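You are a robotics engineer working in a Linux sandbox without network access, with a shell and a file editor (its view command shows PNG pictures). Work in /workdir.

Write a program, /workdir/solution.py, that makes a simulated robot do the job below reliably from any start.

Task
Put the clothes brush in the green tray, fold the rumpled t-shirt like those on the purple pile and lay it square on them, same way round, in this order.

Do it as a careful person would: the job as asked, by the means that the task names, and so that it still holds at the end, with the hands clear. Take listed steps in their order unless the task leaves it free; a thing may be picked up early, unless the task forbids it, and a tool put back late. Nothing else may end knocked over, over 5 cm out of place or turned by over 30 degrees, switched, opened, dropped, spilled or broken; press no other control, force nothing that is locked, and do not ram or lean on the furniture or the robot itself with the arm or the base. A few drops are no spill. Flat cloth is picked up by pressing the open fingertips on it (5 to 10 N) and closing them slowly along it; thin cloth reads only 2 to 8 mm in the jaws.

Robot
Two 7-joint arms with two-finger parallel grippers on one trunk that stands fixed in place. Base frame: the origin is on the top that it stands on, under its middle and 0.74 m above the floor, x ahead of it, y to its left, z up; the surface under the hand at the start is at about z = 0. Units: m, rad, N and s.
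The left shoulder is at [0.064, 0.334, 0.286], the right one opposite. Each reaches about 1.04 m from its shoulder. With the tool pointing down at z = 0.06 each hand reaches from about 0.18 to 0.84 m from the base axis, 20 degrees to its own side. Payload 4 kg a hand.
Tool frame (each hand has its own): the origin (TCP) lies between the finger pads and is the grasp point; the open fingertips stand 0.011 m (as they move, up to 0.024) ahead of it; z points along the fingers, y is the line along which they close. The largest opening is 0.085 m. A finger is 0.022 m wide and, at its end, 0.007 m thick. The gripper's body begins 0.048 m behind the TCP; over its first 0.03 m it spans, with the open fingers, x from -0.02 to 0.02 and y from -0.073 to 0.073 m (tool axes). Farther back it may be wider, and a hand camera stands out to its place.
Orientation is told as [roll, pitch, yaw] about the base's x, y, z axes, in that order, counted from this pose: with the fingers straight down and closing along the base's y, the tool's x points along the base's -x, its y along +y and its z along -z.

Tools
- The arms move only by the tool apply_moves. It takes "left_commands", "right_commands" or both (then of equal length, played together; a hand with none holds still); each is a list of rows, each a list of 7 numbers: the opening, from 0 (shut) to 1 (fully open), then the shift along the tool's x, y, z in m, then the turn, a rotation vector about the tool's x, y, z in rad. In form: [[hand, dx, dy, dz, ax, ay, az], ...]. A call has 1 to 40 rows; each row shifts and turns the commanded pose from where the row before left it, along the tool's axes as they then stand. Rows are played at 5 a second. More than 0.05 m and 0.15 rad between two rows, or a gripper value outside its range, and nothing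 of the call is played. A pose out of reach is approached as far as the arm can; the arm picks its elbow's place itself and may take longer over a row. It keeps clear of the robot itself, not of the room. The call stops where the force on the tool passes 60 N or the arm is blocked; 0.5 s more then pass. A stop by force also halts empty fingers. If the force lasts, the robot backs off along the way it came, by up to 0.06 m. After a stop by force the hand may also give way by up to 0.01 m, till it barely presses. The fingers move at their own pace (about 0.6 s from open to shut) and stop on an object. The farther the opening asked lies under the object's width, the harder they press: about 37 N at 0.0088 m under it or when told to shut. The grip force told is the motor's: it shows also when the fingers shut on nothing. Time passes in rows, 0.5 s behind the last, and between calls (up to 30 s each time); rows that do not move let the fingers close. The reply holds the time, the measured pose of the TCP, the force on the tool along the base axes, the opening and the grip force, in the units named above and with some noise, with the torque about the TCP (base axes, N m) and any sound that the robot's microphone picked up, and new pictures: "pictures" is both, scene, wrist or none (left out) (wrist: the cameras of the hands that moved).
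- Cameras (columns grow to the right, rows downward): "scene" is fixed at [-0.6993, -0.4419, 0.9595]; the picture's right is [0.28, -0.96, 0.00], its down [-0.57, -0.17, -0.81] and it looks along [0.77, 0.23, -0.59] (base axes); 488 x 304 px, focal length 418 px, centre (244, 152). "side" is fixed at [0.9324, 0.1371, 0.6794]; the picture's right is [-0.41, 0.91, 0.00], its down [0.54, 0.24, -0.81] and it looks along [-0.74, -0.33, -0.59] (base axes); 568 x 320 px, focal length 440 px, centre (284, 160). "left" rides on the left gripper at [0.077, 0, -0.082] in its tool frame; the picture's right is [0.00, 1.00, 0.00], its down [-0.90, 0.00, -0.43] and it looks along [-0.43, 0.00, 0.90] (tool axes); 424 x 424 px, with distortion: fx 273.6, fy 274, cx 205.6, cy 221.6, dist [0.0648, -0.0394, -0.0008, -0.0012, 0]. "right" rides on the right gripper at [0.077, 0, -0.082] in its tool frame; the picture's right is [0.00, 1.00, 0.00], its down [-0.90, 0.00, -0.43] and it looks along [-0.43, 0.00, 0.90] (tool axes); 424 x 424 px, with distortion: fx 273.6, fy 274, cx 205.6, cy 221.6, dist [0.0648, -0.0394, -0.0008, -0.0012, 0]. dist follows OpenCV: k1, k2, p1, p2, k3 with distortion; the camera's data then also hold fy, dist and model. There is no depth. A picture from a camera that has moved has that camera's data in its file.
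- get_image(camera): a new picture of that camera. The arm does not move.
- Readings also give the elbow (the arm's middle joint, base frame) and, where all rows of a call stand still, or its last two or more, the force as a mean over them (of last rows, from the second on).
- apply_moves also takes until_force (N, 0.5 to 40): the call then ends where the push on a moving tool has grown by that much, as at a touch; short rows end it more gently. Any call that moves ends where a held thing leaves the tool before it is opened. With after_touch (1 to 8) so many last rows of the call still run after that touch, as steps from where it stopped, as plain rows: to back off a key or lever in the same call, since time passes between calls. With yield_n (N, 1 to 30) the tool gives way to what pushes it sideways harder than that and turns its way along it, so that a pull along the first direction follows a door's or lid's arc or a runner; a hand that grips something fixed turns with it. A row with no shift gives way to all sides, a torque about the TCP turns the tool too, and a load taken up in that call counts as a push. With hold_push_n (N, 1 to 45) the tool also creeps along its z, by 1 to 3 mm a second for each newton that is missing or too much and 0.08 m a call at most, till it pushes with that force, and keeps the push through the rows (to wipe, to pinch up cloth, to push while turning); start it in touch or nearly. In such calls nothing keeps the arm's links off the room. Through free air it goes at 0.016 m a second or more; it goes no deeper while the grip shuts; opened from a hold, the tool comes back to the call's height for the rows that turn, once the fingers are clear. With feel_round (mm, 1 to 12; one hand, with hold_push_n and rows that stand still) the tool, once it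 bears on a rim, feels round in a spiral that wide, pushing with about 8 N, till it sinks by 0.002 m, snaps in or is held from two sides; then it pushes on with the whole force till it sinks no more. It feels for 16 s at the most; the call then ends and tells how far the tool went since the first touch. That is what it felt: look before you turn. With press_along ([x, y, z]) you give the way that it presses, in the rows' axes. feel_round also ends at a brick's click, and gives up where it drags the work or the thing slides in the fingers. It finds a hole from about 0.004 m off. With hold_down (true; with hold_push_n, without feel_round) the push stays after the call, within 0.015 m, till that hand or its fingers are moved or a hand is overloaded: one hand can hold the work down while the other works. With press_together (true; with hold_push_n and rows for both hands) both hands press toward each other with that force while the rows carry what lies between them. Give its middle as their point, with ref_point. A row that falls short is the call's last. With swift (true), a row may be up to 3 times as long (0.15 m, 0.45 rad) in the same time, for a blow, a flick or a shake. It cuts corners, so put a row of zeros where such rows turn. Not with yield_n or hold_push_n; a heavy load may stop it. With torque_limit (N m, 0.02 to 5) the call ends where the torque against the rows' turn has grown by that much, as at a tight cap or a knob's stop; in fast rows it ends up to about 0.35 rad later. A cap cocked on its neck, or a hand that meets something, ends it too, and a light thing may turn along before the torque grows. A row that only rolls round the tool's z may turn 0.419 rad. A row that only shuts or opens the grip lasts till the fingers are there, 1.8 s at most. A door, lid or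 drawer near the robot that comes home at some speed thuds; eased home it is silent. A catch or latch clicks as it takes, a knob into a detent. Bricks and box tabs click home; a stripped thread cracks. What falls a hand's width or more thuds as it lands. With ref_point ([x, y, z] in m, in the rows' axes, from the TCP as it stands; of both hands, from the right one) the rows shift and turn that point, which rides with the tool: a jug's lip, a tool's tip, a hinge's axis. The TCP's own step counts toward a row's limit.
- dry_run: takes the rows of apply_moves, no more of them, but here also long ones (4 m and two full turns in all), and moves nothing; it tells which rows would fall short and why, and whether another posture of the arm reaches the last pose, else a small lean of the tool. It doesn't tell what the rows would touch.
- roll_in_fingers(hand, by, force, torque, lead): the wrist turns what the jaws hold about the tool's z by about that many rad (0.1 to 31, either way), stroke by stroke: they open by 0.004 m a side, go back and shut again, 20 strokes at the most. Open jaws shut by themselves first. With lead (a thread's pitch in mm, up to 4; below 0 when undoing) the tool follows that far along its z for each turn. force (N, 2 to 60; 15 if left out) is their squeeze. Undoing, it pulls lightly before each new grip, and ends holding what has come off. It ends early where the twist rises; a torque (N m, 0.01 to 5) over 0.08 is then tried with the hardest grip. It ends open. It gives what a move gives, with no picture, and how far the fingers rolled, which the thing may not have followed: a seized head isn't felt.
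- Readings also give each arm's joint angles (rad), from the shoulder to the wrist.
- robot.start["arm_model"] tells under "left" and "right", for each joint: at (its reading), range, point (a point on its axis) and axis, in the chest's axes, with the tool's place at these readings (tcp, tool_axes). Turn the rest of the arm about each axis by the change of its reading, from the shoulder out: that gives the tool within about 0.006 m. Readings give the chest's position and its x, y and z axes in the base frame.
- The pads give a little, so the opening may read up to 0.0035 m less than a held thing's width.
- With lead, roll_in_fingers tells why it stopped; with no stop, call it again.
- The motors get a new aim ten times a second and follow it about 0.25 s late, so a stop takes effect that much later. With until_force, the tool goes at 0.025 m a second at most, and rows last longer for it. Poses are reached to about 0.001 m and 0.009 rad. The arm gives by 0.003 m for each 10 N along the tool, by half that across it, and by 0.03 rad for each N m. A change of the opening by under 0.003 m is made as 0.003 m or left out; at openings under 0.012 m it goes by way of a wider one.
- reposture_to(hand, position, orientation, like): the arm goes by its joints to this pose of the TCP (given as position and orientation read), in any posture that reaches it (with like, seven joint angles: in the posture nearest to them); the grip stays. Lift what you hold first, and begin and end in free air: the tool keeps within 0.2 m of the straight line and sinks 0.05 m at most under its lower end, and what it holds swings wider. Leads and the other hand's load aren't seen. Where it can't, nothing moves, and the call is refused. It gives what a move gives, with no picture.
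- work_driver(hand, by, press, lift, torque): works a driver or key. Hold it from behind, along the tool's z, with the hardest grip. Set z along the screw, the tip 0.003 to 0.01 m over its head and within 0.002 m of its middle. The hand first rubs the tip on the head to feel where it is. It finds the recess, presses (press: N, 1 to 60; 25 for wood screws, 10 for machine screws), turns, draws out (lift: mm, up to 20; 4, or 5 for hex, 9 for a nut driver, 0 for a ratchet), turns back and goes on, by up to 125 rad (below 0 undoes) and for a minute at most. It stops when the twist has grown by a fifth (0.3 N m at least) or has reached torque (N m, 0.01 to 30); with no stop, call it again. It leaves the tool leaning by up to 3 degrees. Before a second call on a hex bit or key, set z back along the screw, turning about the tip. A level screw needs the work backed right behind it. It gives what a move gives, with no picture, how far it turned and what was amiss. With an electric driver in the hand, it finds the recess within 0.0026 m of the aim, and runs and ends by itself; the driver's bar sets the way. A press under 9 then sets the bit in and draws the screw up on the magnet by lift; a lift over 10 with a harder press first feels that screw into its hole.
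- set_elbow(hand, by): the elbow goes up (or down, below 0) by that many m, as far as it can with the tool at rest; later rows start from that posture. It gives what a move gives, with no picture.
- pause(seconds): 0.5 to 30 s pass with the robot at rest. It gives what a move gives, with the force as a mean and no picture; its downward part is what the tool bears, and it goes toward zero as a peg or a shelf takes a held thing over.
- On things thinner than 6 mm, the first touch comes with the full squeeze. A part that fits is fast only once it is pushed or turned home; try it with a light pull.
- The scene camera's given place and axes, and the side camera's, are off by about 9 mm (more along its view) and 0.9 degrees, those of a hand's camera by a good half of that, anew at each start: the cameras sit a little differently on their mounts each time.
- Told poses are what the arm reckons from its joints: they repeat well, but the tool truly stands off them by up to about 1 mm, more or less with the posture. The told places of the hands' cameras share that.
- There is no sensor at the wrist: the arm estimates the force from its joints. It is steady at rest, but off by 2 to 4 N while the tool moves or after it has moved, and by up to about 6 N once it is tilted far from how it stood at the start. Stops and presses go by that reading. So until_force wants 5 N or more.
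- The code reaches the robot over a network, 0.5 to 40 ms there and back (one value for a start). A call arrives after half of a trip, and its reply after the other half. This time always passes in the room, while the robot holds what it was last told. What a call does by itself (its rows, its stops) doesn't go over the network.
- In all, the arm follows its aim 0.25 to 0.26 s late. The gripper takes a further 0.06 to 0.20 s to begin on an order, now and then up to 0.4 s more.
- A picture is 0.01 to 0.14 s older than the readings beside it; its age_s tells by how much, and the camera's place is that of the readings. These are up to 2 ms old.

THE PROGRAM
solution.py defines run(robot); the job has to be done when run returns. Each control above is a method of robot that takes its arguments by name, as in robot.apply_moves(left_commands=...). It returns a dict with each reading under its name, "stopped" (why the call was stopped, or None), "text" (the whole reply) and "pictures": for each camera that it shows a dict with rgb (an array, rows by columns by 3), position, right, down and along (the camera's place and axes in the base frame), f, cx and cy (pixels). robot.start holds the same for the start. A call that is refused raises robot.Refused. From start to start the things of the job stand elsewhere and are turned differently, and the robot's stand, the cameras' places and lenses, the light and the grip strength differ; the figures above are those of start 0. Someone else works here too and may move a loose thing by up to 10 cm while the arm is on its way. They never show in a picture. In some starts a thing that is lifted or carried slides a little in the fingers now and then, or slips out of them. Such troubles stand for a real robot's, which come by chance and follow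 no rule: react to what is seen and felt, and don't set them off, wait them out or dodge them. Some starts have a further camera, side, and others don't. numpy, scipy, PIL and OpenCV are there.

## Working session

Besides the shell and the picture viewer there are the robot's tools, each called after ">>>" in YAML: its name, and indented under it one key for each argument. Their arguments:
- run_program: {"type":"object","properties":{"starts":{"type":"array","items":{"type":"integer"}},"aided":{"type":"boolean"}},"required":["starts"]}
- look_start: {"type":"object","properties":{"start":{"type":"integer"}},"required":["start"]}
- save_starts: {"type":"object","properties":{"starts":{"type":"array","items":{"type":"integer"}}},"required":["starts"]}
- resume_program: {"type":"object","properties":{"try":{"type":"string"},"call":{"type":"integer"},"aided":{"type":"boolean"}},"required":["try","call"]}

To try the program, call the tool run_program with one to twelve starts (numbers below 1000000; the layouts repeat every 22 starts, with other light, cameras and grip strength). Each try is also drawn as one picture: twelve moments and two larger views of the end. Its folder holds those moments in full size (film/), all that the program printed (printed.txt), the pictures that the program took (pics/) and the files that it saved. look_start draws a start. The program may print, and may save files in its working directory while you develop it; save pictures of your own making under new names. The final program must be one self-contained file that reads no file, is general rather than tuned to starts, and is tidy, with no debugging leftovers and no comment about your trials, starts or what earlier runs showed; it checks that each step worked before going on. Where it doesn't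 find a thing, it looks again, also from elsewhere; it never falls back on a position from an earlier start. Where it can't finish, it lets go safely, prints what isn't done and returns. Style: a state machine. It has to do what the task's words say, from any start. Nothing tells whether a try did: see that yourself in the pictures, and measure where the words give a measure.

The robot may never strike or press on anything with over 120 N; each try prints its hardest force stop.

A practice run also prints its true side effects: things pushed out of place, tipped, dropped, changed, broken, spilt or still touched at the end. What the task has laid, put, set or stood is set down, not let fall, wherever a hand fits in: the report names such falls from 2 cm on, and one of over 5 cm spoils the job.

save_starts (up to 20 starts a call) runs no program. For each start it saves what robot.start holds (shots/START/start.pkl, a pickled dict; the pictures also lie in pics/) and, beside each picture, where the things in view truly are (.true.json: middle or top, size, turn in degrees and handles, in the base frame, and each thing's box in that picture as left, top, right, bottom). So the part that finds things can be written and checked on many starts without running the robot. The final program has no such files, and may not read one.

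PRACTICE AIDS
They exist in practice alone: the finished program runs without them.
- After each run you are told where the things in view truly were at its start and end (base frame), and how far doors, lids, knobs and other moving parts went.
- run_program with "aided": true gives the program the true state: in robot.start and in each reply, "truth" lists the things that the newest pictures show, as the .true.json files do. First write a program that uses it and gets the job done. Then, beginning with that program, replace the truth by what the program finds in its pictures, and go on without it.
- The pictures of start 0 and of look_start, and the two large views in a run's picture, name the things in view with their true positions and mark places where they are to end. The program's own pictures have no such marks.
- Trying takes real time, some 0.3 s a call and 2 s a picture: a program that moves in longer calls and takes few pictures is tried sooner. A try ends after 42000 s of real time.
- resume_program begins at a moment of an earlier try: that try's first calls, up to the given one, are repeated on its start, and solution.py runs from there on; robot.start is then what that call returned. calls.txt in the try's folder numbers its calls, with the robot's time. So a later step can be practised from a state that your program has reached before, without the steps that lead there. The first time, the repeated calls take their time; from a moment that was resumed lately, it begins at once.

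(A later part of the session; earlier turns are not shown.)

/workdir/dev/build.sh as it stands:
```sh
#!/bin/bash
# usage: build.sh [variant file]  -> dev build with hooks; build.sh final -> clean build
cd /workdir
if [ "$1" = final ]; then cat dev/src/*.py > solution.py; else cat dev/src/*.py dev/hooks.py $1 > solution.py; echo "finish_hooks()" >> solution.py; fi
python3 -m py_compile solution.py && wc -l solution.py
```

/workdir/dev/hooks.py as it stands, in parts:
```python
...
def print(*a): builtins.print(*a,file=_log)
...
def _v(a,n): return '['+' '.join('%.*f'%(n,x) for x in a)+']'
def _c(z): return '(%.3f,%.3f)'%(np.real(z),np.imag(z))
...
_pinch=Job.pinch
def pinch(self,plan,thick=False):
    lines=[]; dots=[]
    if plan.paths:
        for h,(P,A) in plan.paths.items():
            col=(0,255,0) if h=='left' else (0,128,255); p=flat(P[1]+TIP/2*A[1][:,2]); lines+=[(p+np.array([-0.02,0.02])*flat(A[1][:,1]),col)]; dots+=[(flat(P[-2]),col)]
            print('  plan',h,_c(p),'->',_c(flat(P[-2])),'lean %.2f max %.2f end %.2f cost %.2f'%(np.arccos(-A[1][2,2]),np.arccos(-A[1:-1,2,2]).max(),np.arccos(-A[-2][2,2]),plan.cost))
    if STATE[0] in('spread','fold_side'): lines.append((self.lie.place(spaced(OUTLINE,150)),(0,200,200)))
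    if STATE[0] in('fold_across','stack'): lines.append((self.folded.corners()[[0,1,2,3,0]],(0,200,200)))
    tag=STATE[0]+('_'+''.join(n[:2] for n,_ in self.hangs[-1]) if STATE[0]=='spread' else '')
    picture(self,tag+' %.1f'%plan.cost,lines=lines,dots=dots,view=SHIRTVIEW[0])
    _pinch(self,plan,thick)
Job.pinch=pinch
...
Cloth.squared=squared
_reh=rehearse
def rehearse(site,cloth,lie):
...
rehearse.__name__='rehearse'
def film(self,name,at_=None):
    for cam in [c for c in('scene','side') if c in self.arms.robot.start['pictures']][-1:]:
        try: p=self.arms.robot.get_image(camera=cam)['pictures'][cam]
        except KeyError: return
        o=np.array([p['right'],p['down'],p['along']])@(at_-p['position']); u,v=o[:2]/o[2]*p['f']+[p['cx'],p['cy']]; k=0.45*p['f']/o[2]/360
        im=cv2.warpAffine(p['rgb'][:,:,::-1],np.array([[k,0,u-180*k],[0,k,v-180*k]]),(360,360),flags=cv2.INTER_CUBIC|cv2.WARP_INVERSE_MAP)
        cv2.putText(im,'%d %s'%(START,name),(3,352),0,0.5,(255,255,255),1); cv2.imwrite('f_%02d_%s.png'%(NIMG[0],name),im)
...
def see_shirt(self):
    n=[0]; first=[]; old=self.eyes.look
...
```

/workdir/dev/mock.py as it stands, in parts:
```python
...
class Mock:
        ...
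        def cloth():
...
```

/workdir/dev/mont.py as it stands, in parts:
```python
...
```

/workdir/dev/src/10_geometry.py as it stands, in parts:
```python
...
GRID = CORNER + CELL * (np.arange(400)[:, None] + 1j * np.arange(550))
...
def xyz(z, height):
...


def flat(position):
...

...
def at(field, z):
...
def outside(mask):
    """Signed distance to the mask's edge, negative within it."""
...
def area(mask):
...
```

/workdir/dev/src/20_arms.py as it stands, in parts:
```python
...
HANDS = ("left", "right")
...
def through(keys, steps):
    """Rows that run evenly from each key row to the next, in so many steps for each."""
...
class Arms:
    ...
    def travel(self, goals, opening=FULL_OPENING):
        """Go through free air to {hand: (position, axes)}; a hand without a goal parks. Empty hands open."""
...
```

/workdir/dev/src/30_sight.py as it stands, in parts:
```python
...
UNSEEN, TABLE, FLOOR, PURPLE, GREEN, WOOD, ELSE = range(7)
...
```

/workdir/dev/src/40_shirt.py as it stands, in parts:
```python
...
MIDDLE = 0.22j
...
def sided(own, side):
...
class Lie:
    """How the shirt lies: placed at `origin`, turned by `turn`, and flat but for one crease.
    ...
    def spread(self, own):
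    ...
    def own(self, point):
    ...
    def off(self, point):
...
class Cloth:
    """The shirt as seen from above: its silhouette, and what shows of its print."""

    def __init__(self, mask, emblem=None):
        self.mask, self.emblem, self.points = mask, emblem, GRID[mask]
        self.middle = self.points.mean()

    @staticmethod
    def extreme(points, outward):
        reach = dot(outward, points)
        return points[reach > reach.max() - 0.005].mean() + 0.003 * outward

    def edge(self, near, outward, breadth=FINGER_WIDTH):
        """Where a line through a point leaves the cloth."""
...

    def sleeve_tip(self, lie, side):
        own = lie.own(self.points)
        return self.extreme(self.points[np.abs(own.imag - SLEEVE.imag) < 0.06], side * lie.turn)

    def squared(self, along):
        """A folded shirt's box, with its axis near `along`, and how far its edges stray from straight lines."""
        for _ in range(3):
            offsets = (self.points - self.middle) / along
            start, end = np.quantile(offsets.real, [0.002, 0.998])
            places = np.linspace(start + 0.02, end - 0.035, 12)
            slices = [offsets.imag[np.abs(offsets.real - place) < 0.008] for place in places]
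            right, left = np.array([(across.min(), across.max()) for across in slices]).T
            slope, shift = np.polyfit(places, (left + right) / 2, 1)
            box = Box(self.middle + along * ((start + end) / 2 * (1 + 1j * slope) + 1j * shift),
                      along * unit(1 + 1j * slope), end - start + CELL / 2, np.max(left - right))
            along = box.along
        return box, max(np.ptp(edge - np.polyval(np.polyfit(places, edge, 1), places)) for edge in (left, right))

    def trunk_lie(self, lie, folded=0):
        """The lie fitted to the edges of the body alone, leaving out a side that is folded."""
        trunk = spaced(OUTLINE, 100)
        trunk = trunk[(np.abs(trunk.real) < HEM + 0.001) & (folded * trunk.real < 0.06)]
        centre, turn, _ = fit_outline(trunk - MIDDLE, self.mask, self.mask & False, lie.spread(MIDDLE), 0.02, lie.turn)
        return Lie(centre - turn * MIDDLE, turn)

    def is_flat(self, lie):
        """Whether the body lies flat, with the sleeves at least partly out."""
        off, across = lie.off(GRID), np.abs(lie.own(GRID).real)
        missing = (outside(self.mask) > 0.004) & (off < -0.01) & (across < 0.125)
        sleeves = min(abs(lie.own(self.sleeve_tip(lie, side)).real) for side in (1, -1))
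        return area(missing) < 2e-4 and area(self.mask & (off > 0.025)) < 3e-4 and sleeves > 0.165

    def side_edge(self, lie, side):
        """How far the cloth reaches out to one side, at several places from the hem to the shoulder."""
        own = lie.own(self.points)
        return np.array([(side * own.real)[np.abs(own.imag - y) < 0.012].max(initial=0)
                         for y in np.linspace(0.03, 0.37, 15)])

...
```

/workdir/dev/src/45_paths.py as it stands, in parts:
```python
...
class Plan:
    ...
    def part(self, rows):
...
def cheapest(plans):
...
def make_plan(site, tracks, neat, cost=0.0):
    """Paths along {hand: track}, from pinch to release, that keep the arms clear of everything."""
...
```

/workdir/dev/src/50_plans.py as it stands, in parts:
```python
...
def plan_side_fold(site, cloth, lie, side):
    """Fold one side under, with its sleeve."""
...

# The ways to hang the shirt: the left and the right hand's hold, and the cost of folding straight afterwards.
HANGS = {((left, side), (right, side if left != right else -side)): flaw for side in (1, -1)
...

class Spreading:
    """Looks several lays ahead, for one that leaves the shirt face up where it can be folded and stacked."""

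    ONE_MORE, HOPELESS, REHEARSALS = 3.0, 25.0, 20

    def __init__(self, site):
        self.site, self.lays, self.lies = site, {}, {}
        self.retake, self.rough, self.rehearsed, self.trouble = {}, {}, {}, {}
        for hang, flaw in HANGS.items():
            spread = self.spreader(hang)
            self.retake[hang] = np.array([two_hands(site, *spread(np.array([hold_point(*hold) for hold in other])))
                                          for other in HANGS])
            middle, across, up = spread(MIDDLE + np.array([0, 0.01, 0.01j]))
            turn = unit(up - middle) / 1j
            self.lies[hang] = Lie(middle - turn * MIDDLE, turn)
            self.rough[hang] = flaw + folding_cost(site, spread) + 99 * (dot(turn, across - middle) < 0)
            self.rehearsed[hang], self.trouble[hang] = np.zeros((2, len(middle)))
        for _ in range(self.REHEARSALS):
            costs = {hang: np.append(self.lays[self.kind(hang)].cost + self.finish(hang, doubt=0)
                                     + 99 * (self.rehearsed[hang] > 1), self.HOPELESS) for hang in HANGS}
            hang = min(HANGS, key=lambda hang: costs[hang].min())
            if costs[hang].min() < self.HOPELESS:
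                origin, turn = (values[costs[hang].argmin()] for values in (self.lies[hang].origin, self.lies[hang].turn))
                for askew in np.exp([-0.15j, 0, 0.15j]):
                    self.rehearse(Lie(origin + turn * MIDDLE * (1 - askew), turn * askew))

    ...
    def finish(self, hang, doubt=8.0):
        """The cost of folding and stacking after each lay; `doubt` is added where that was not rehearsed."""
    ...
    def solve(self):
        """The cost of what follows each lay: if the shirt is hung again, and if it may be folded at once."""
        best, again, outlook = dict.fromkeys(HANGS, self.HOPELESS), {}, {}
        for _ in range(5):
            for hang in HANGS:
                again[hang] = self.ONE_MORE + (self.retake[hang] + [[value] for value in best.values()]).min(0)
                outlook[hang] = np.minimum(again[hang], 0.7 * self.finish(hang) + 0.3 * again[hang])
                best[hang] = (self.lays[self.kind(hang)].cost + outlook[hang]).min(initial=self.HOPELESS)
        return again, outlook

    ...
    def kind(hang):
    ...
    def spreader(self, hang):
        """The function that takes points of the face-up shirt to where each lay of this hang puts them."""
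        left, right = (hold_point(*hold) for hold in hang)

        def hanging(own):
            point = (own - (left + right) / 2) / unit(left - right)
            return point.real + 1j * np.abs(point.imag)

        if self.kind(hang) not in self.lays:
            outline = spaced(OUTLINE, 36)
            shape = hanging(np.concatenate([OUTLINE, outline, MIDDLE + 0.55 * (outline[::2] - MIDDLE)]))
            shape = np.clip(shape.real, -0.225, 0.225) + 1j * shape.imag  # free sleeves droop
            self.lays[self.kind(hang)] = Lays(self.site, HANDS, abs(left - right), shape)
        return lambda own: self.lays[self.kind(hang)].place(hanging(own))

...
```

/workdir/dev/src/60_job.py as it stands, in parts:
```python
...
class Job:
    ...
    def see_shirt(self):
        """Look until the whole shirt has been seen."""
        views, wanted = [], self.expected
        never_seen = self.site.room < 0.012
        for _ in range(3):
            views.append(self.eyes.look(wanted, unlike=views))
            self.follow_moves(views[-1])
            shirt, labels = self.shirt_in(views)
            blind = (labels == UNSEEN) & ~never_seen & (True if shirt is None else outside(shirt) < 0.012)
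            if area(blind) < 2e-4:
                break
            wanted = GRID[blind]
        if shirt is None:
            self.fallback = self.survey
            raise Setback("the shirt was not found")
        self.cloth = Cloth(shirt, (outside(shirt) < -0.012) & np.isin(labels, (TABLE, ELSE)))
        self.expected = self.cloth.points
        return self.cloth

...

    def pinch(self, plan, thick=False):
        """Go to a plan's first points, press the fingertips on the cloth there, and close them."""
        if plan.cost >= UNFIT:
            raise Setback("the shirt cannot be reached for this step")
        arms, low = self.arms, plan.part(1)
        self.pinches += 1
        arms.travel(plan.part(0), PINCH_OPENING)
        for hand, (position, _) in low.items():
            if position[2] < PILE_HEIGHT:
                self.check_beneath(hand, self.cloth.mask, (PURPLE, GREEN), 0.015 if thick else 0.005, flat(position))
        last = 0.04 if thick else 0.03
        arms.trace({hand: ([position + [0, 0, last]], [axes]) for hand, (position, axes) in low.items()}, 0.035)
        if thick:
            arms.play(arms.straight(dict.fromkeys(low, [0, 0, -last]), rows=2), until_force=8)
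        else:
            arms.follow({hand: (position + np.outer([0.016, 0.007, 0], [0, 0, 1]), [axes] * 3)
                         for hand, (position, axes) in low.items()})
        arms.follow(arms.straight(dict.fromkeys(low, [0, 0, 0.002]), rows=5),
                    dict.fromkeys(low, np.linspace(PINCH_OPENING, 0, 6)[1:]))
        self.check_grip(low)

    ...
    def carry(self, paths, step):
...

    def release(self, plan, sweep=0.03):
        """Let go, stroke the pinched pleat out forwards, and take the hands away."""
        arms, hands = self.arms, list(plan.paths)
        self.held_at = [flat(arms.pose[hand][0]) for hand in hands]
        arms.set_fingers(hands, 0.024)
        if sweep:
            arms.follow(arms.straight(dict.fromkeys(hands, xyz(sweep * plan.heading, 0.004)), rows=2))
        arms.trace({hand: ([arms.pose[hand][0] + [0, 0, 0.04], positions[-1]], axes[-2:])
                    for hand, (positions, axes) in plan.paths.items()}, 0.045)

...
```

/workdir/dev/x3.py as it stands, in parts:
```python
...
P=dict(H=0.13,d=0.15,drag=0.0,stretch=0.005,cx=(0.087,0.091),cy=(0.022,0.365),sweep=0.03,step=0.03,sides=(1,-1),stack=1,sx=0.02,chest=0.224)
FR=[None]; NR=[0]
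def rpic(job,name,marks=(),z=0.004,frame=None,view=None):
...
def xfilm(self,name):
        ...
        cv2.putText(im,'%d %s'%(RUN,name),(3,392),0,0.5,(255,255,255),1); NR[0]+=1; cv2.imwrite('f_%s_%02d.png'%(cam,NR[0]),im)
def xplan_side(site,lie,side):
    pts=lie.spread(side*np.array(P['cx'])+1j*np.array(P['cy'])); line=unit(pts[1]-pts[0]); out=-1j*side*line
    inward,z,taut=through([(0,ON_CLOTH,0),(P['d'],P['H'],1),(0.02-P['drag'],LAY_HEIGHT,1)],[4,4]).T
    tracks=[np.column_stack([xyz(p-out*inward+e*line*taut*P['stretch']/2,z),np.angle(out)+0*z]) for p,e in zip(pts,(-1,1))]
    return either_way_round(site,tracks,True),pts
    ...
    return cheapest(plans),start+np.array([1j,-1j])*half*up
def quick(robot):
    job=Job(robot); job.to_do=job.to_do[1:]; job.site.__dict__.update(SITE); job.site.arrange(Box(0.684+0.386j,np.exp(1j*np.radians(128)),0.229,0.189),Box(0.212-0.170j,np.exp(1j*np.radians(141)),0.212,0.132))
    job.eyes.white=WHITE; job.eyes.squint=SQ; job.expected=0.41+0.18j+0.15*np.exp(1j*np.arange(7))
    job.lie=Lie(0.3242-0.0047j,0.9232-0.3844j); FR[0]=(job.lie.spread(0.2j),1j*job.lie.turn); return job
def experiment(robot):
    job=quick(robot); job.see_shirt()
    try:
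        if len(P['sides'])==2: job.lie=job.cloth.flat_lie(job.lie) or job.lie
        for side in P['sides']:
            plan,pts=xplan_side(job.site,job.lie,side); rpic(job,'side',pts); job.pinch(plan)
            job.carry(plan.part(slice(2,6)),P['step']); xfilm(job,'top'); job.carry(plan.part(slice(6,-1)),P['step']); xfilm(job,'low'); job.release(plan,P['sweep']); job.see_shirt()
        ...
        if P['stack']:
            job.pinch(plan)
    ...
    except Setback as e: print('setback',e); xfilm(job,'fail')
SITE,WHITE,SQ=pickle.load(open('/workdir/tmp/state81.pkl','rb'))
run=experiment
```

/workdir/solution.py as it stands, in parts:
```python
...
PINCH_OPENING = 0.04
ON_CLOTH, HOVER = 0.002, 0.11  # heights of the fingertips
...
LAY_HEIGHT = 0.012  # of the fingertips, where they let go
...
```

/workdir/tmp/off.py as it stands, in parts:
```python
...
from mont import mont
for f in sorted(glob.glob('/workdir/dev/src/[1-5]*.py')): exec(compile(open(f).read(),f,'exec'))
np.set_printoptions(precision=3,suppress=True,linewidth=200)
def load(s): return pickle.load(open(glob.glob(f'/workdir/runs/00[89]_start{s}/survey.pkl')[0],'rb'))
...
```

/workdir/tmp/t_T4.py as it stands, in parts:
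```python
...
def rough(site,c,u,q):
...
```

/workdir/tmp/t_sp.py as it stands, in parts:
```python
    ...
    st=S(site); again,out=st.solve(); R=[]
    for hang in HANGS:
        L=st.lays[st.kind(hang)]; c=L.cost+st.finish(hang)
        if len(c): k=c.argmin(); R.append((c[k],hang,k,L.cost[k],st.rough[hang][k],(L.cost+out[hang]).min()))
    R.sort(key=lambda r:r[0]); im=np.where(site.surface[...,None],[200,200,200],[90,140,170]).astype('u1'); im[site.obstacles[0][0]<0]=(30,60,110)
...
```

View /workdir/tmp/b.png

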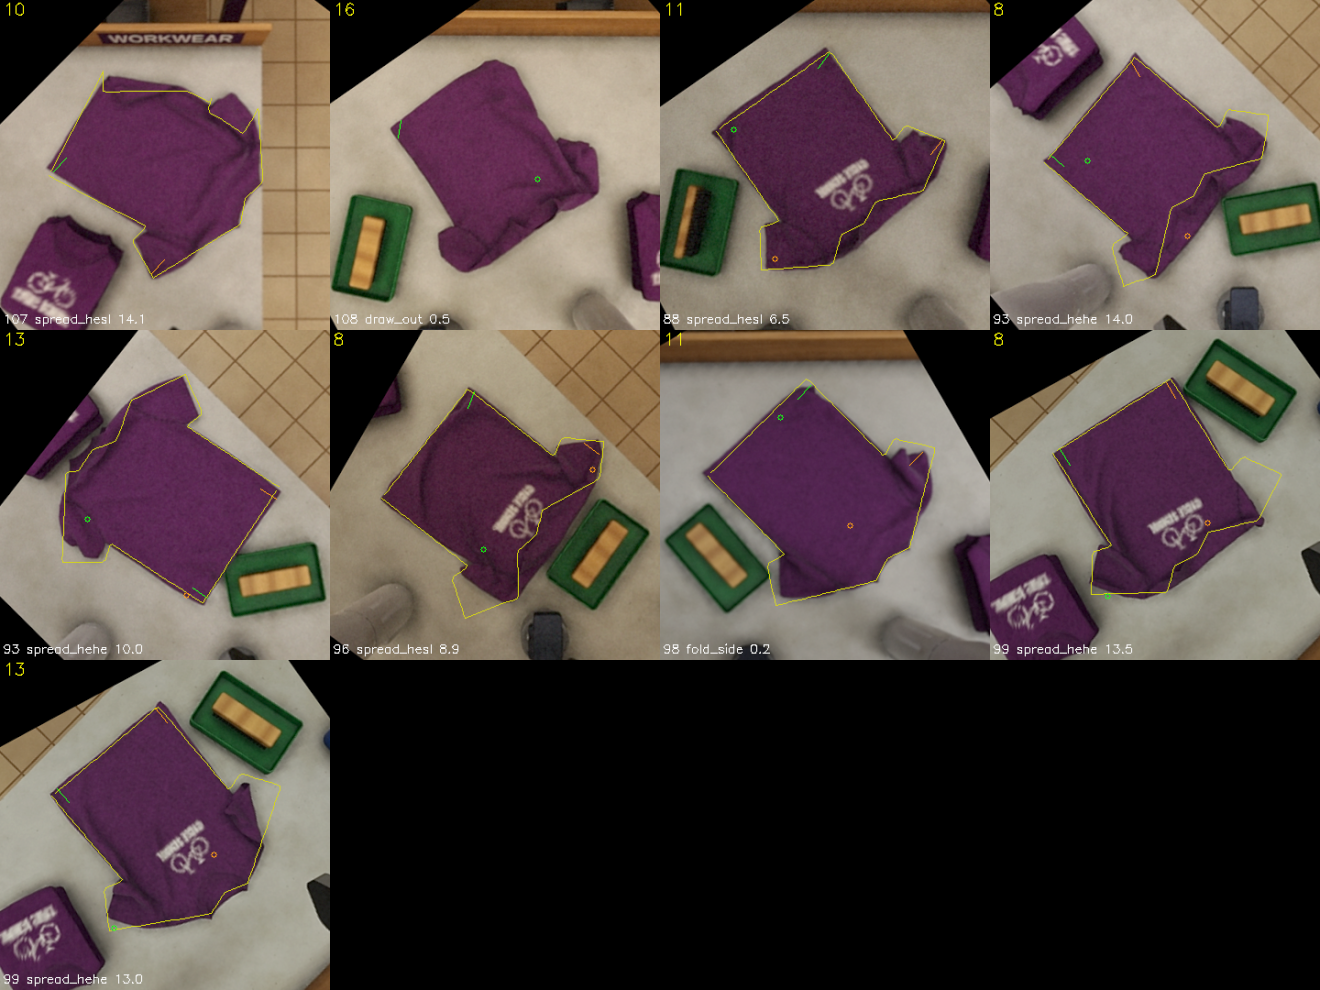

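View /workdir/tmp/a.png

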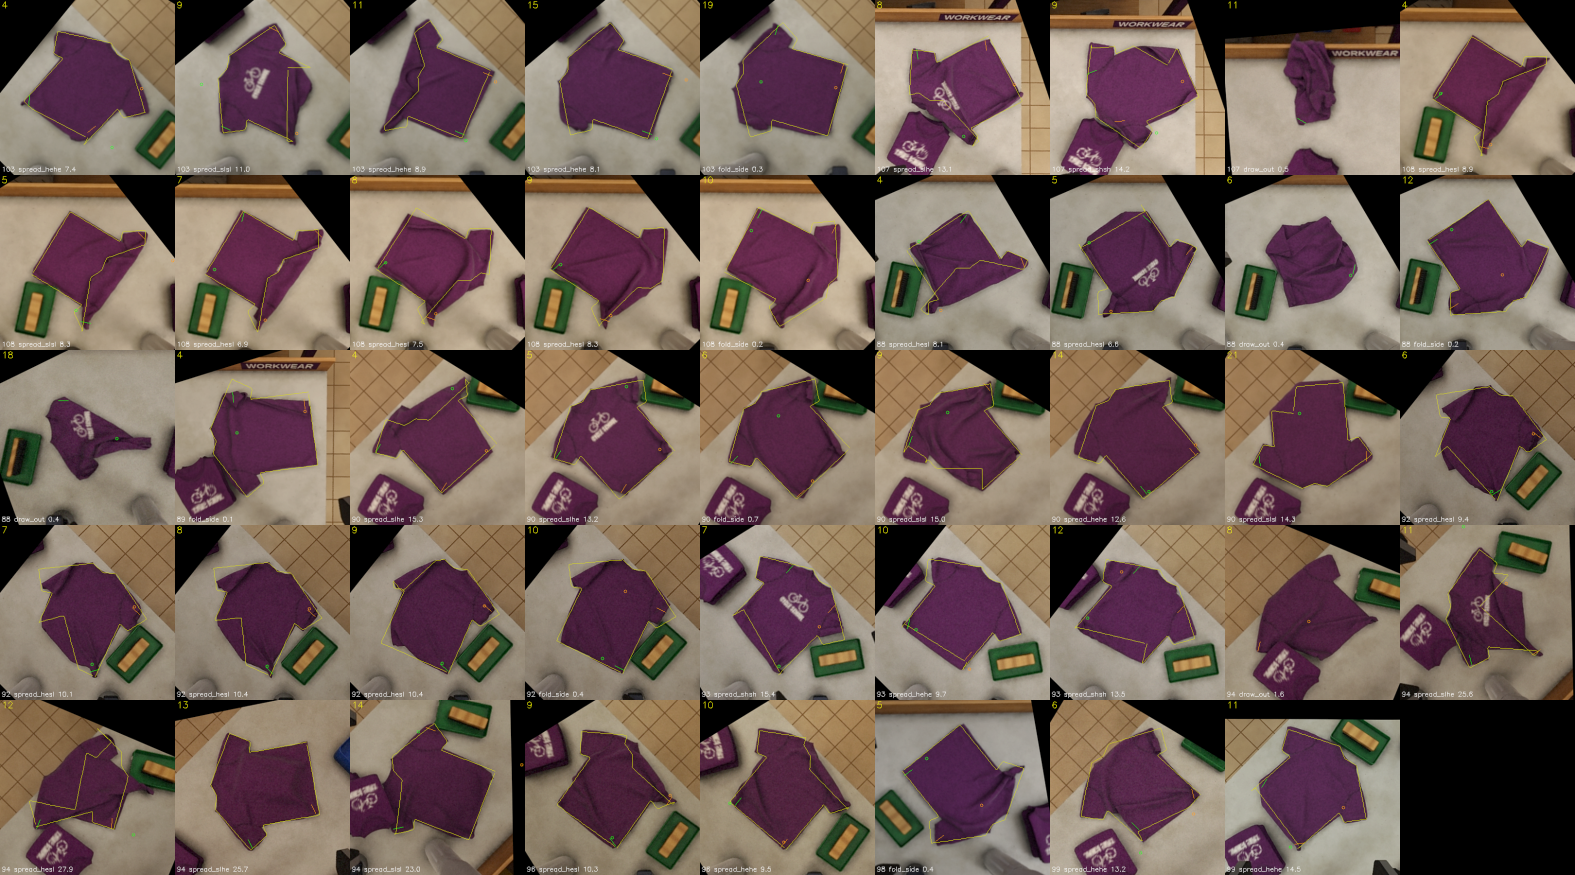

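```bash
cd /workdir && cat > tmp/ed.py <<'EOF'
def sub(path, old, new):
    s=open(path).read(); assert s.count(old)==1,(path,old[:60],s.count(old)); open(path,'w').write(s.replace(old,new))
def cut(path, start, end, new=''):
    s=open(path).read(); i=s.index(start); j=s.index(end,i) if end else len(s); open(path,'w').write(s[:i]+new+s[j:])
G,A,V,S,W,B,P,J=['/workdir/dev/src/'+n+'.py' for n in '10_geometry 20_arms 30_sight 40_shirt 45_paths 48_brush 50_plans 60_job'.split()]
EOF
python3 - <<'EOF'
exec(open('/workdir/tmp/ed.py').read())
cut(P,"# The ways to hang the shirt","class Spreading",'''# The ways to hang the shirt: the left and the right hand's hold, and the chance that it then lies flat.
HANGS = {((left, side), (right, side if left != right else -side)): chance for side in (1, -1)
         for left, right, chance in (("hem", "hem", 0.7), ("hem", "sleeve", 0.3), ("sleeve", "hem", 0.3),
                                     ("shoulder", "shoulder", 0.2), ("sleeve", "sleeve", 0))}


''')
sub(P,"        for hang, flaw in HANGS.items():\n","        for hang in HANGS:\n")
sub(P,"self.rough[hang] = flaw + folding_cost","self.rough[hang] = folding_cost")
cut(P,"            costs = {hang: np.append(","            hang = min(HANGS",'''            costs = {hang: np.append(self.lays[self.kind(hang)].cost + self.finish(hang, doubt=0) + 1 / (chance + 0.01)
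                                     + 99 * (self.rehearsed[hang] > 1), self.HOPELESS) for hang, chance in HANGS.items()}
''')
sub(P,"        for _ in range(5):\n            for hang in HANGS:","        for _ in range(12):\n            for hang, chance in HANGS.items():")
sub(P,"outlook[hang] = np.minimum(again[hang], 0.7 * self.finish(hang) + 0.3 * again[hang])","outlook[hang] = again[hang] + chance * np.minimum(self.finish(hang) - again[hang], 0)")
sub(P,"np.clip(shape.real, -0.225, 0.225)","np.clip(shape.real, -0.185, 0.185)")
sub(P,"ONE_MORE, HOPELESS, REHEARSALS = 3.0, 25.0, 20","ONE_MORE, HOPELESS, REHEARSALS = 3.0, 35.0, 20")
sub(S,'''    """The shirt as seen from above: its silhouette, and what shows of its print."""

    def __init__(self, mask, emblem=None):
        self.mask, self.emblem, self.points = mask, emblem, GRID[mask]
''','''    """The shirt as seen from above: its silhouette, what shows of its print, and the cells that were hidden."""

    def __init__(self, mask, emblem, hidden):
        self.mask, self.emblem, self.hidden, self.points = mask, emblem, hidden, GRID[mask]
''')
cut(S,"    def sleeve_tip(","    def squared(")
sub(S,"self.mask, self.mask & False, lie.spread(MIDDLE), 0.02, lie.turn)","self.mask, self.hidden, lie.spread(MIDDLE), 0.02, lie.turn)")
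cut(S,"        off, across = lie.off(GRID)","    def side_edge(",'''        off, across, gone = lie.off(GRID), np.abs(lie.own(GRID).real), outside(self.mask | self.hidden)
        missing = (gone > 0.004) & (off < -0.01) & (across < 0.125)
        sleeves = lie.spread(np.add.outer([0.165, -0.165], 1j * np.linspace(0.25, 0.34, 10)))
        return (area(missing) < 2e-4 and area(self.mask & (off > 0.025)) < 3e-4
                and (at(gone, sleeves) < 0).any(1).all())

''')
EOF
sed -i 's/c=L.cost+st.finish(hang)/c=L.cost+out[hang]/; s/R.append((c\[k\],hang,k,L.cost\[k\],st.rough\[hang\]\[k\],(L.cost+out\[hang\]).min()))/R.append((c[k],hang,k,L.cost[k],st.rough[hang][k],st.finish(hang)[k]))/; s/ v%.1f/ f%.1f/' tmp/t_sp.py
export OMP_NUM_THREADS=1 OPENBLAS_NUM_THREADS=1; (python3 tmp/t_sp.py a 0 1 2 3 4 5 6 7 8 9 10 > tmp/s1.txt 2>&1 & python3 tmp/t_sp.py b 11 12 13 14 15 16 17 18 19 20 21 > tmp/s2.txt 2>&1; wait); cat tmp/s1.txt tmp/s2.txt; python3 dev/mont.py tmp/a.png 3 450 tmp/w/sp_{02,05,06,08,11,12,14,21,01}.png
```

```text
0 24s ok 59/60 hehe-1 2.4(0.1+0.3)@18 f0.9 hesl+1 4.5(0.6+0.0)@-55 f0.5 shsh-1 5.2(0.7+0.1)@-63 f0.9
1 26s ok 59/60 hehe-1 4.4(0.7+1.2)@27 f1.9 hesl+1 7.8(1.4+1.8)@-55 f3.2 shsh-1 7.9(0.4+101.8)@-171 f109.8
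2 23s ok 46/60 hehe-1 10.1(4.6+1.0)@-108 f1.4 hehe+1 11.5(4.6+1.5)@135 f3.0 shsh+1 13.3(1.3+1.5)@-144 f1.8
3 12s ok 6/39 hehe-1 39.6(11.0+12.4)@-81 f24.1 shsh+1 40.1(6.6+5.3)@99 f10.2 hesl-1 41.0(7.7+10.2)@-179 f21.9
4 19s ok 36/60 hehe+1 4.6(1.3+0.9)@-153 f1.4 hehe-1 6.4(2.5+1.5)@99 f2.2 shsh+1 7.0(0.6+0.1)@-144 f1.1
5 26s ok 38/60 hehe-1 16.8(8.8+1.1)@108 f2.1 hehe+1 18.5(4.7+1.8)@-117 f10.3 shsh+1 18.8(1.2+0.7)@153 f2.2
6 25s ok 40/60 hehe-1 22.7(3.1+4.4)@45 f16.1 hehe+1 23.6(4.8+3.2)@90 f14.9 shsh+1 24.1(2.5+1.5)@-144 f1.9
7 24s ok 47/60 hehe+1 8.6(3.7+0.7)@135 f1.4 shsh+1 10.4(0.7+1.7)@-153 f2.0 slsl+1 12.2(0.6+104.3)@-9 f112.3
8 19s ok 31/60 hehe-1 9.7(3.1+0.9)@36 f3.9 shsh-1 12.6(1.2+0.6)@54 f6.2 slhe-1 13.4(2.8+0.0)@64 f3.5
9 26s ok 47/60 hehe+1 8.8(4.6+0.1)@-126 f0.9 shsh+1 10.0(0.4+0.0)@-126 f0.8 hehe-1 11.0(2.4+5.0)@81 f6.9
10 22s ok 50/60 hehe-1 5.0(0.7+0.7)@36 f2.4 hesl+1 7.9(1.1+0.7)@-37 f1.9 hehe+1 8.3(2.9+1.8)@90 f2.7
11 23s ok 42/60 hehe+1 20.4(3.4+2.5)@135 f14.2 shsh+1 20.5(0.9+3.9)@-153 f4.2 hesl-1 21.8(3.9+3.8)@-134 f4.3
12 23s ok 38/60 hehe+1 21.4(4.0+2.1)@90 f13.9 shsh+1 21.8(1.9+1.3)@-144 f1.5 hesl-1 23.5(5.7+2.0)@-143 f2.4
13 22s ok 47/60 hehe+1 7.6(2.7+0.9)@144 f1.9 shsh+1 9.8(0.6+3.1)@-153 f3.4 slsl+1 10.9(0.3+105.5)@-9 f113.5
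14 25s ok 39/60 hehe-1 13.6(5.6+2.2)@36 f4.3 hesl+1 17.9(2.2+0.9)@-37 f12.5 shsh-1 18.1(1.5+99.7)@144 f103.4
15 19s ok 39/60 hehe+1 4.2(0.8+1.0)@-153 f1.8 hehe-1 6.1(1.7+2.2)@90 f3.0 shsh+1 6.3(0.2+0.2)@-144 f2.0
16 21s ok 60/60 hehe-1 2.9(0.8+0.0)@-36 f0.5 hesl+1 4.6(0.3+0.0)@-37 f0.6 slhe-1 5.7(0.8+0.1)@37 f2.3
17 21s ok 52/60 hehe+1 6.6(2.9+0.3)@-117 f1.0 shsh+1 8.4(0.5+0.4)@-126 f1.1 slhe-1 9.9(2.4+1.3)@145 f2.8
18 22s ok 60/60 hehe-1 1.9(0.2+0.0)@36 f0.3 slhe-1 4.3(0.8+0.0)@28 f0.4 hesl+1 4.4(0.7+0.4)@-37 f0.9
19 25s ok 57/60 hehe-1 4.6(0.5+2.1)@-18 f2.5 slsl-1 7.8(0.1+102.9)@162 f110.9 shsh-1 8.0(0.3+102.2)@171 f110.2
20 22s ok 54/60 hehe-1 4.4(0.7+1.2)@0 f1.6 slhe-1 7.2(0.9+0.6)@28 f2.5 hesl+1 7.7(1.2+1.9)@-28 f2.7
21 19s ok 35/60 hehe-1 9.2(2.3+3.3)@81 f4.4 hehe+1 11.0(1.3+2.2)@-153 f7.9 slhe-1 12.3(1.7+3.0)@64 f6.7
```

View /workdir/tmp/a.png

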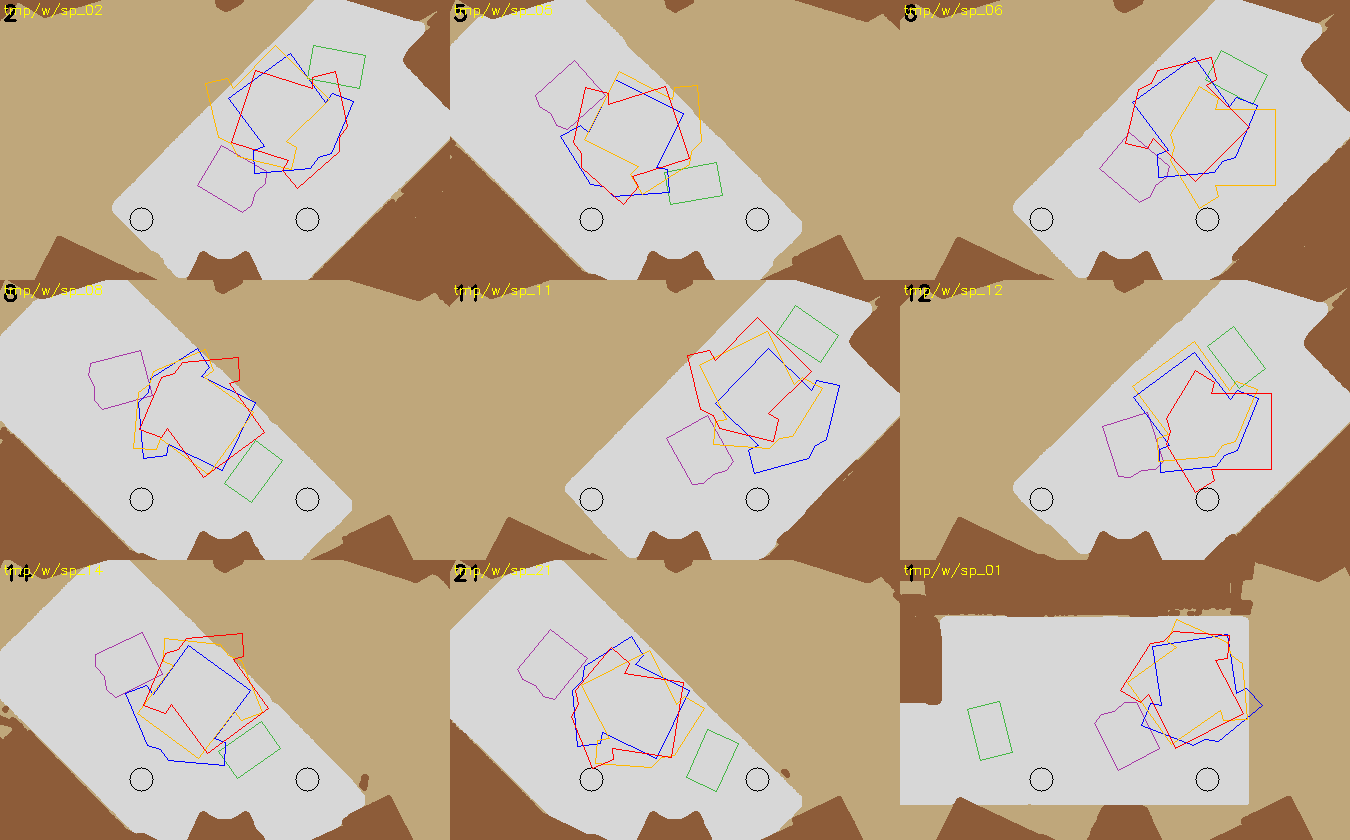

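```bash
cd /workdir && python3 - <<'EOF'
exec(open('/workdir/tmp/ed.py').read())
sub(J,"self.cloth = Cloth(shirt, (outside(shirt) < -0.012) & np.isin(labels, (TABLE, ELSE)))","self.cloth = Cloth(shirt, (outside(shirt) < -0.012) & np.isin(labels, (TABLE, ELSE)), labels == UNSEEN)")
sub(J,"def pinch(self, plan, thick=False):","def pinch(self, plan, thick=False, opening=0.04):")
sub(J,"arms.travel(plan.part(0), PINCH_OPENING)","arms.travel(plan.part(0), opening)")
sub(J,"np.linspace(PINCH_OPENING, 0, 6)","np.linspace(opening, 0, 6)")
sub(J,"def release(self, plan, sweep=0.03):","def release(self, plan, sweep=SWEEP):")
p='/workdir/dev/hooks.py'
cut(p,"_reh=rehearse","def film(")
sub(p,"def pinch(self,plan,thick=False):","def pinch(self,plan,thick=False,opening=0.04):")
sub(p,"_pinch(self,plan,thick)","_pinch(self,plan,thick,opening)")
EOF
python3 - <<'EOF'
s=open('/workdir/dev/x3.py').read()
a=s[s.index('FR=[None]'):s.index('def xplan_side')]+s[s.index('def quick('):s.index('def experiment')]+"SITE,WHITE,SQ=pickle.load(open('/workdir/tmp/state81.pkl','rb'))\n"
open('/workdir/dev/xbase.py','w').write(a)
EOF
cat > dev/xr.py <<'EOF'
def xplan_move(site,cloth,lie,side,target):
    up=1j*lie.turn; hem,shoulder=lie.spread(sided(SIDE_PINCHES,side)); hem=cloth.edge(hem,-up)+SIDE_PINCHES[0].imag*up
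    own=lie.own(np.array([hem,shoulder])); top=0.39
    share,inward,z,taut=through([(0,0,ON_CLOTH,0),(0,0.155,0.14,1),(0,0.19,top,1),(1,0.42,top,1),(1,0.41,0.32,1),(1,0.25,0.16,1),(1,0.155,0.14,1),(1,0.004,LAY_HEIGHT,1)],[3,3,6,1,3,2,4]).T
    angle=np.angle(lie.turn)+share*np.angle(target.turn/lie.turn); turn=np.exp(1j*angle); mid=own.mean()
    a=lie.spread(mid-side*0.19); b=target.spread(mid-side*0.42)
    centre=np.where(share<=0,lie.spread(mid-side*inward),np.where(share>=1,target.spread(mid-side*inward),a+share*(b-a)))
    tracks=[np.column_stack([xyz(centre+turn*(o-mid+e*0.0025j*taut),z),angle+(side<0)*np.pi]) for o,e in zip(own,(-1,1))]
    return cheapest(make_plan(site,dict(zip(h,tracks)),True) for h in(HANDS,HANDS[::-1]))
def experiment(robot):
    job=quick(robot); job.see_shirt()
    try:
        lie=job.lie=job.cloth.trunk_lie(job.lie); print('flat',job.cloth.is_flat(lie)); O=[]
        for side in(1,-1):
            for a in(-0.5,0.5,0.8):
                t=lie.turn*np.exp(1j*a); target=Lie(lie.spread(MIDDLE)-t*MIDDLE,t); p=xplan_move(job.site,job.cloth,lie,side,target); print(side,a,p.cost); O.append((p.cost,side,target,p))
        _,side,target,plan=min(O,key=lambda o:o[0]); rpic(job,'before'); job.pinch(plan)
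        job.carry(plan.part(slice(2,8)),0.045); xfilm(job,'top'); job.carry(plan.part(slice(8,18)),0.045); xfilm(job,'mid'); job.carry(plan.part(slice(18,-1)),0.03); job.release(plan)
        FR[0]=(target.spread(0.2j),1j*target.turn); job.see_shirt(); rpic(job,'moved'); lie=job.lie=job.cloth.trunk_lie(target,side)
        print('  own',_c(target.own(lie.spread(MIDDLE))),np.degrees(np.angle(lie.turn/target.turn)),_v(job.cloth.side_edge(lie,side)*1e3,0))
        plan=plan_side_fold(job.site,job.cloth,lie,-side); job.pinch(plan); job.carry(plan.part(slice(2,-1)),0.03); job.release(plan); job.see_shirt(); rpic(job,'strip'); job.cloth.squared(1j*lie.turn)
        print(_v(job.cloth.side_edge(lie,1)*1e3,0),_v(job.cloth.side_edge(lie,-1)*1e3,0))
    except Setback as e: print('setback',e); xfilm(job,'fail')
run=experiment
EOF
dev/build.sh "dev/xbase.py dev/xr.py"
```

```text
1979 solution.py
```

>>> resume_program:
  try: "010_start81"
  call: 95

```text
start 81: the program ran to its end; ended at 268 s after 44 calls; force stops 0; side effects: none; picture: runs/029_start81/film.png
truly, at the start (base frame, m): clothes brush middle [0.678, 0.387, 0.079], turned 50.0 degrees; green tray top [0.209, -0.172, 0.004], turned 51.0 degrees; small t-shirt middle [0.348, 0.197, 0.026], its own corners (two of the hem, then the upper outer ends) [[0.342, 0.215, 0.001], [0.316, 0.154, 0.001], [0.299, 0.115, 0.005], [0.368, 0.294, 0.001]], the middle of its top edge [0.255, 0.129, 0.001], 24% lying open; folded school t-shirt middle [0.687, 0.389, 0.052], turned 38.0 degrees; folded school t-shirt middle [0.694, 0.399, 0.031], turned 39.0 degrees; green tray middle [0.209, -0.172, 0.013], turned 51.0 degrees; folded school t-shirt middle [0.688, 0.401, 0.01], turned 36.0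 degrees
truly, at the end (base frame, m): clothes brush middle [0.212, -0.171, 0.021], turned 51.0 degrees; green tray top [0.209, -0.172, 0.004], turned 51.0 degrees; small t-shirt middle [0.402, 0.201, 0.01], its own corners (two of the hem, then the upper outer ends) [[0.225, 0.067, 0.008], [0.229, 0.051, 0.002], [0.446, 0.309, 0.013], [0.516, 0.247, 0.001]], the middle of its top edge [0.553, 0.313, 0.002], 41% lying open
```

```bash
cd /workdir && grep -v repost runs/029_start81/log.txt | cut -c1-200; python3 dev/mont.py tmp/a.png 4 390 runs/029_start81/r_*.png runs/029_start81/f_s*.png
```

```text
  pile (0.684,0.386) 128 tray (0.212,-0.170)
   t188.8 +0.7 r1 n1 l [0.313 0.208 0.559] F[1 0 2] w85.0 dq[0.0 0.0 -0.0]  
shirt area 0.1390 box 0.487 x 0.428 print 0.0000 views 1 (0.407,0.189)
flat True
1 -0.5 50.0
1 0.5 50.0
1 0.8 1.3652964859313965
-1 -0.5 0.9087659149475098
-1 0.5 1.0680981903381348
-1 0.8 50.0
  plan right (0.262,0.037) -> (0.204,0.120) lean 0.00 max 0.20 end 0.00 cost 0.91
  plan left (0.391,0.359) -> (0.476,0.344) lean 0.13 max 0.81 end 0.13 cost 0.91
picture 1  0.9
   t202.9 +1.1 r2 n1 l [0.398 0.373 0.134] F[2 0 0] w40.6 dq[-0.0 0.0 -0.0] r [0.263 0.037 0.133] F[-0 0 2] w40.2 dq[-0.0 0.0 -0.0]  
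   t204.1 +1.2 r1 n3 l [0.392 0.359 0.054] F[-0 1 4] w40.6 dq[0.0 -0.0 0.0] r [0.263 0.037 0.052] F[-0 -0 2] w40.2 dq[-0.0 0.0 -0.0]  
   t205.2 +1.1 r11 n3 l [0.392 0.360 0.025] F[2 2 6] w40.6 dq[0.0 -0.0 0.0] r [0.263 0.037 0.025] F[-0 0 7] w40.6 dq[-0.0 0.0 -0.0]  
   t208.2 +3.0 r55 n5 l [0.392 0.360 0.027] F[1 -1 4] w4.3 dq[0.0 -0.0 0.0] r [0.263 0.038 0.026] F[-0 1 6] w3.5 dq[-0.0 0.0 -0.0]  
   t211.1 +2.9 r57 n12 l [0.564 0.290 0.412] F[3 1 0] w4.3 dq[-0.0 0.0 -0.0] r [0.435 -0.038 0.411] F[-1 1 1] w3.5 dq[-0.0 0.0 -0.0]  
   t216.1 +5.0 r88 n18 l [0.630 0.151 0.183] F[0 0 1] w3.5 dq[-0.0 0.0 -0.0] r [0.358 -0.072 0.181] F[-0 -0 1] w3.5 dq[0.0 -0.0 0.0]  
   t218.7 +2.6 r45 n10 l [0.477 0.344 0.034] F[1 0 3] w3.5 dq[0.0 -0.0 0.0] r [0.204 0.120 0.033] F[-0 -1 3] w3.5 dq[-0.0 -0.0 0.0]  
   t219.8 +1.1 r20 n1 l [0.476 0.345 0.034] F[0 1 2] w23.8 dq[0.0 -0.0 0.0] r [0.204 0.119 0.033] F[1 -0 1] w23.8 dq[-0.0 -0.0 0.0]  
   t220.7 +0.9 r13 n2 l [0.458 0.368 0.039] F[3 2 2] w23.8 dq[0.0 -0.0 0.0] r [0.185 0.143 0.037] F[1 -1 0] w23.8 dq[0.0 -0.0 0.0]  
   t222.6 +1.9 r11 n3 l [0.488 0.353 0.144] F[0 -0 1] w23.8 dq[-0.0 0.0 -0.0] r [0.204 0.120 0.142] F[0 0 1] w23.8 dq[-0.0 -0.0 0.0]  
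   t231.4 +1.3 r2 n1 r [0.321 -0.027 0.552] F[-1 2 1] w84.6 dq[-0.0 -0.0 0.0]  
shirt area 0.1001 box 0.429 x 0.327 print 0.0000 views 1 (0.428,0.159)
  own (-0.010,0.221) -1.2343410122902936 [71 69 67 64 63 61 61 62 65 66 68 72 75 78 78]
  plan right (0.282,0.029) -> (0.278,0.031) lean 0.00 max 0.00 end 0.00 cost 0.25
  plan left (0.558,0.235) -> (0.558,0.239) lean 0.00 max 0.00 end 0.00 cost 0.25
picture 2  0.3
   t241.0 +1.5 r1 n1 l [0.559 0.235 0.133] F[3 2 3] w39.8 dq[0.0 -0.0 0.0] r [0.281 0.030 0.133] F[-1 2 2] w40.6 dq[-0.0 -0.0 0.0]  
   t242.4 +1.4 r1 n3 l [0.559 0.235 0.053] F[3 1 3] w39.8 dq[0.0 0.0 -0.0] r [0.281 0.030 0.052] F[-2 0 -0] w40.6 dq[-0.0 -0.0 0.0]  
   t243.5 +1.1 r9 n3 l [0.559 0.234 0.025] F[0 1 6] w40.2 dq[0.0 0.0 -0.0] r [0.282 0.030 0.025] F[0 -2 8] w41.0 dq[-0.0 -0.0 0.0]  
   t250.7 +7.2 r143 n5 l [0.559 0.234 0.027] F[3 0 6] w4.3 dq[-0.0 0.0 -0.0] r [0.282 0.031 0.027] F[-0 0 6] w3.5 dq[-0.0 0.0 -0.0]  
   t254.0 +3.3 r65 n14 l [0.558 0.239 0.033] F[1 1 3] w3.9 dq[-0.0 0.0 -0.0] r [0.277 0.032 0.033] F[-1 1 3] w3.5 dq[-0.0 0.0 -0.0]  
   t254.9 +0.9 r15 n1 l [0.558 0.239 0.033] F[1 2 2] w24.2 dq[-0.0 0.0 -0.0] r [0.278 0.032 0.032] F[0 1 3] w23.8 dq[-0.0 0.0 -0.0]  
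   t255.8 +0.9 r9 n2 l [0.576 0.215 0.037] F[2 2 1] w24.2 dq[-0.0 0.0 -0.0] r [0.296 0.008 0.036] F[0 3 1] w23.8 dq[-0.0 0.0 -0.0]  
   t256.9 +1.1 r7 n3 l [0.557 0.240 0.143] F[1 0 1] w24.2 dq[-0.0 0.0 -0.0] r [0.277 0.032 0.142] F[1 1 1] w23.8 dq[-0.0 0.0 -0.0]  
   t268.0 +1.3 r1 n1 l [0.292 0.172 0.559] F[4 2 3] w85.0 dq[0.0 -0.0 -0.0]  
shirt area 0.0577 box 0.428 x 0.155 print 0.0000 views 1 (0.395,0.192)
  squared 0.423 x 0.152 ragged 12 turn 0.3
[79 76 74 73 72 72 72 73 75 74 77 79 82 85 87] [54 54 54 55 55 58 59 61 62 64 63 64 64 65 65]
```

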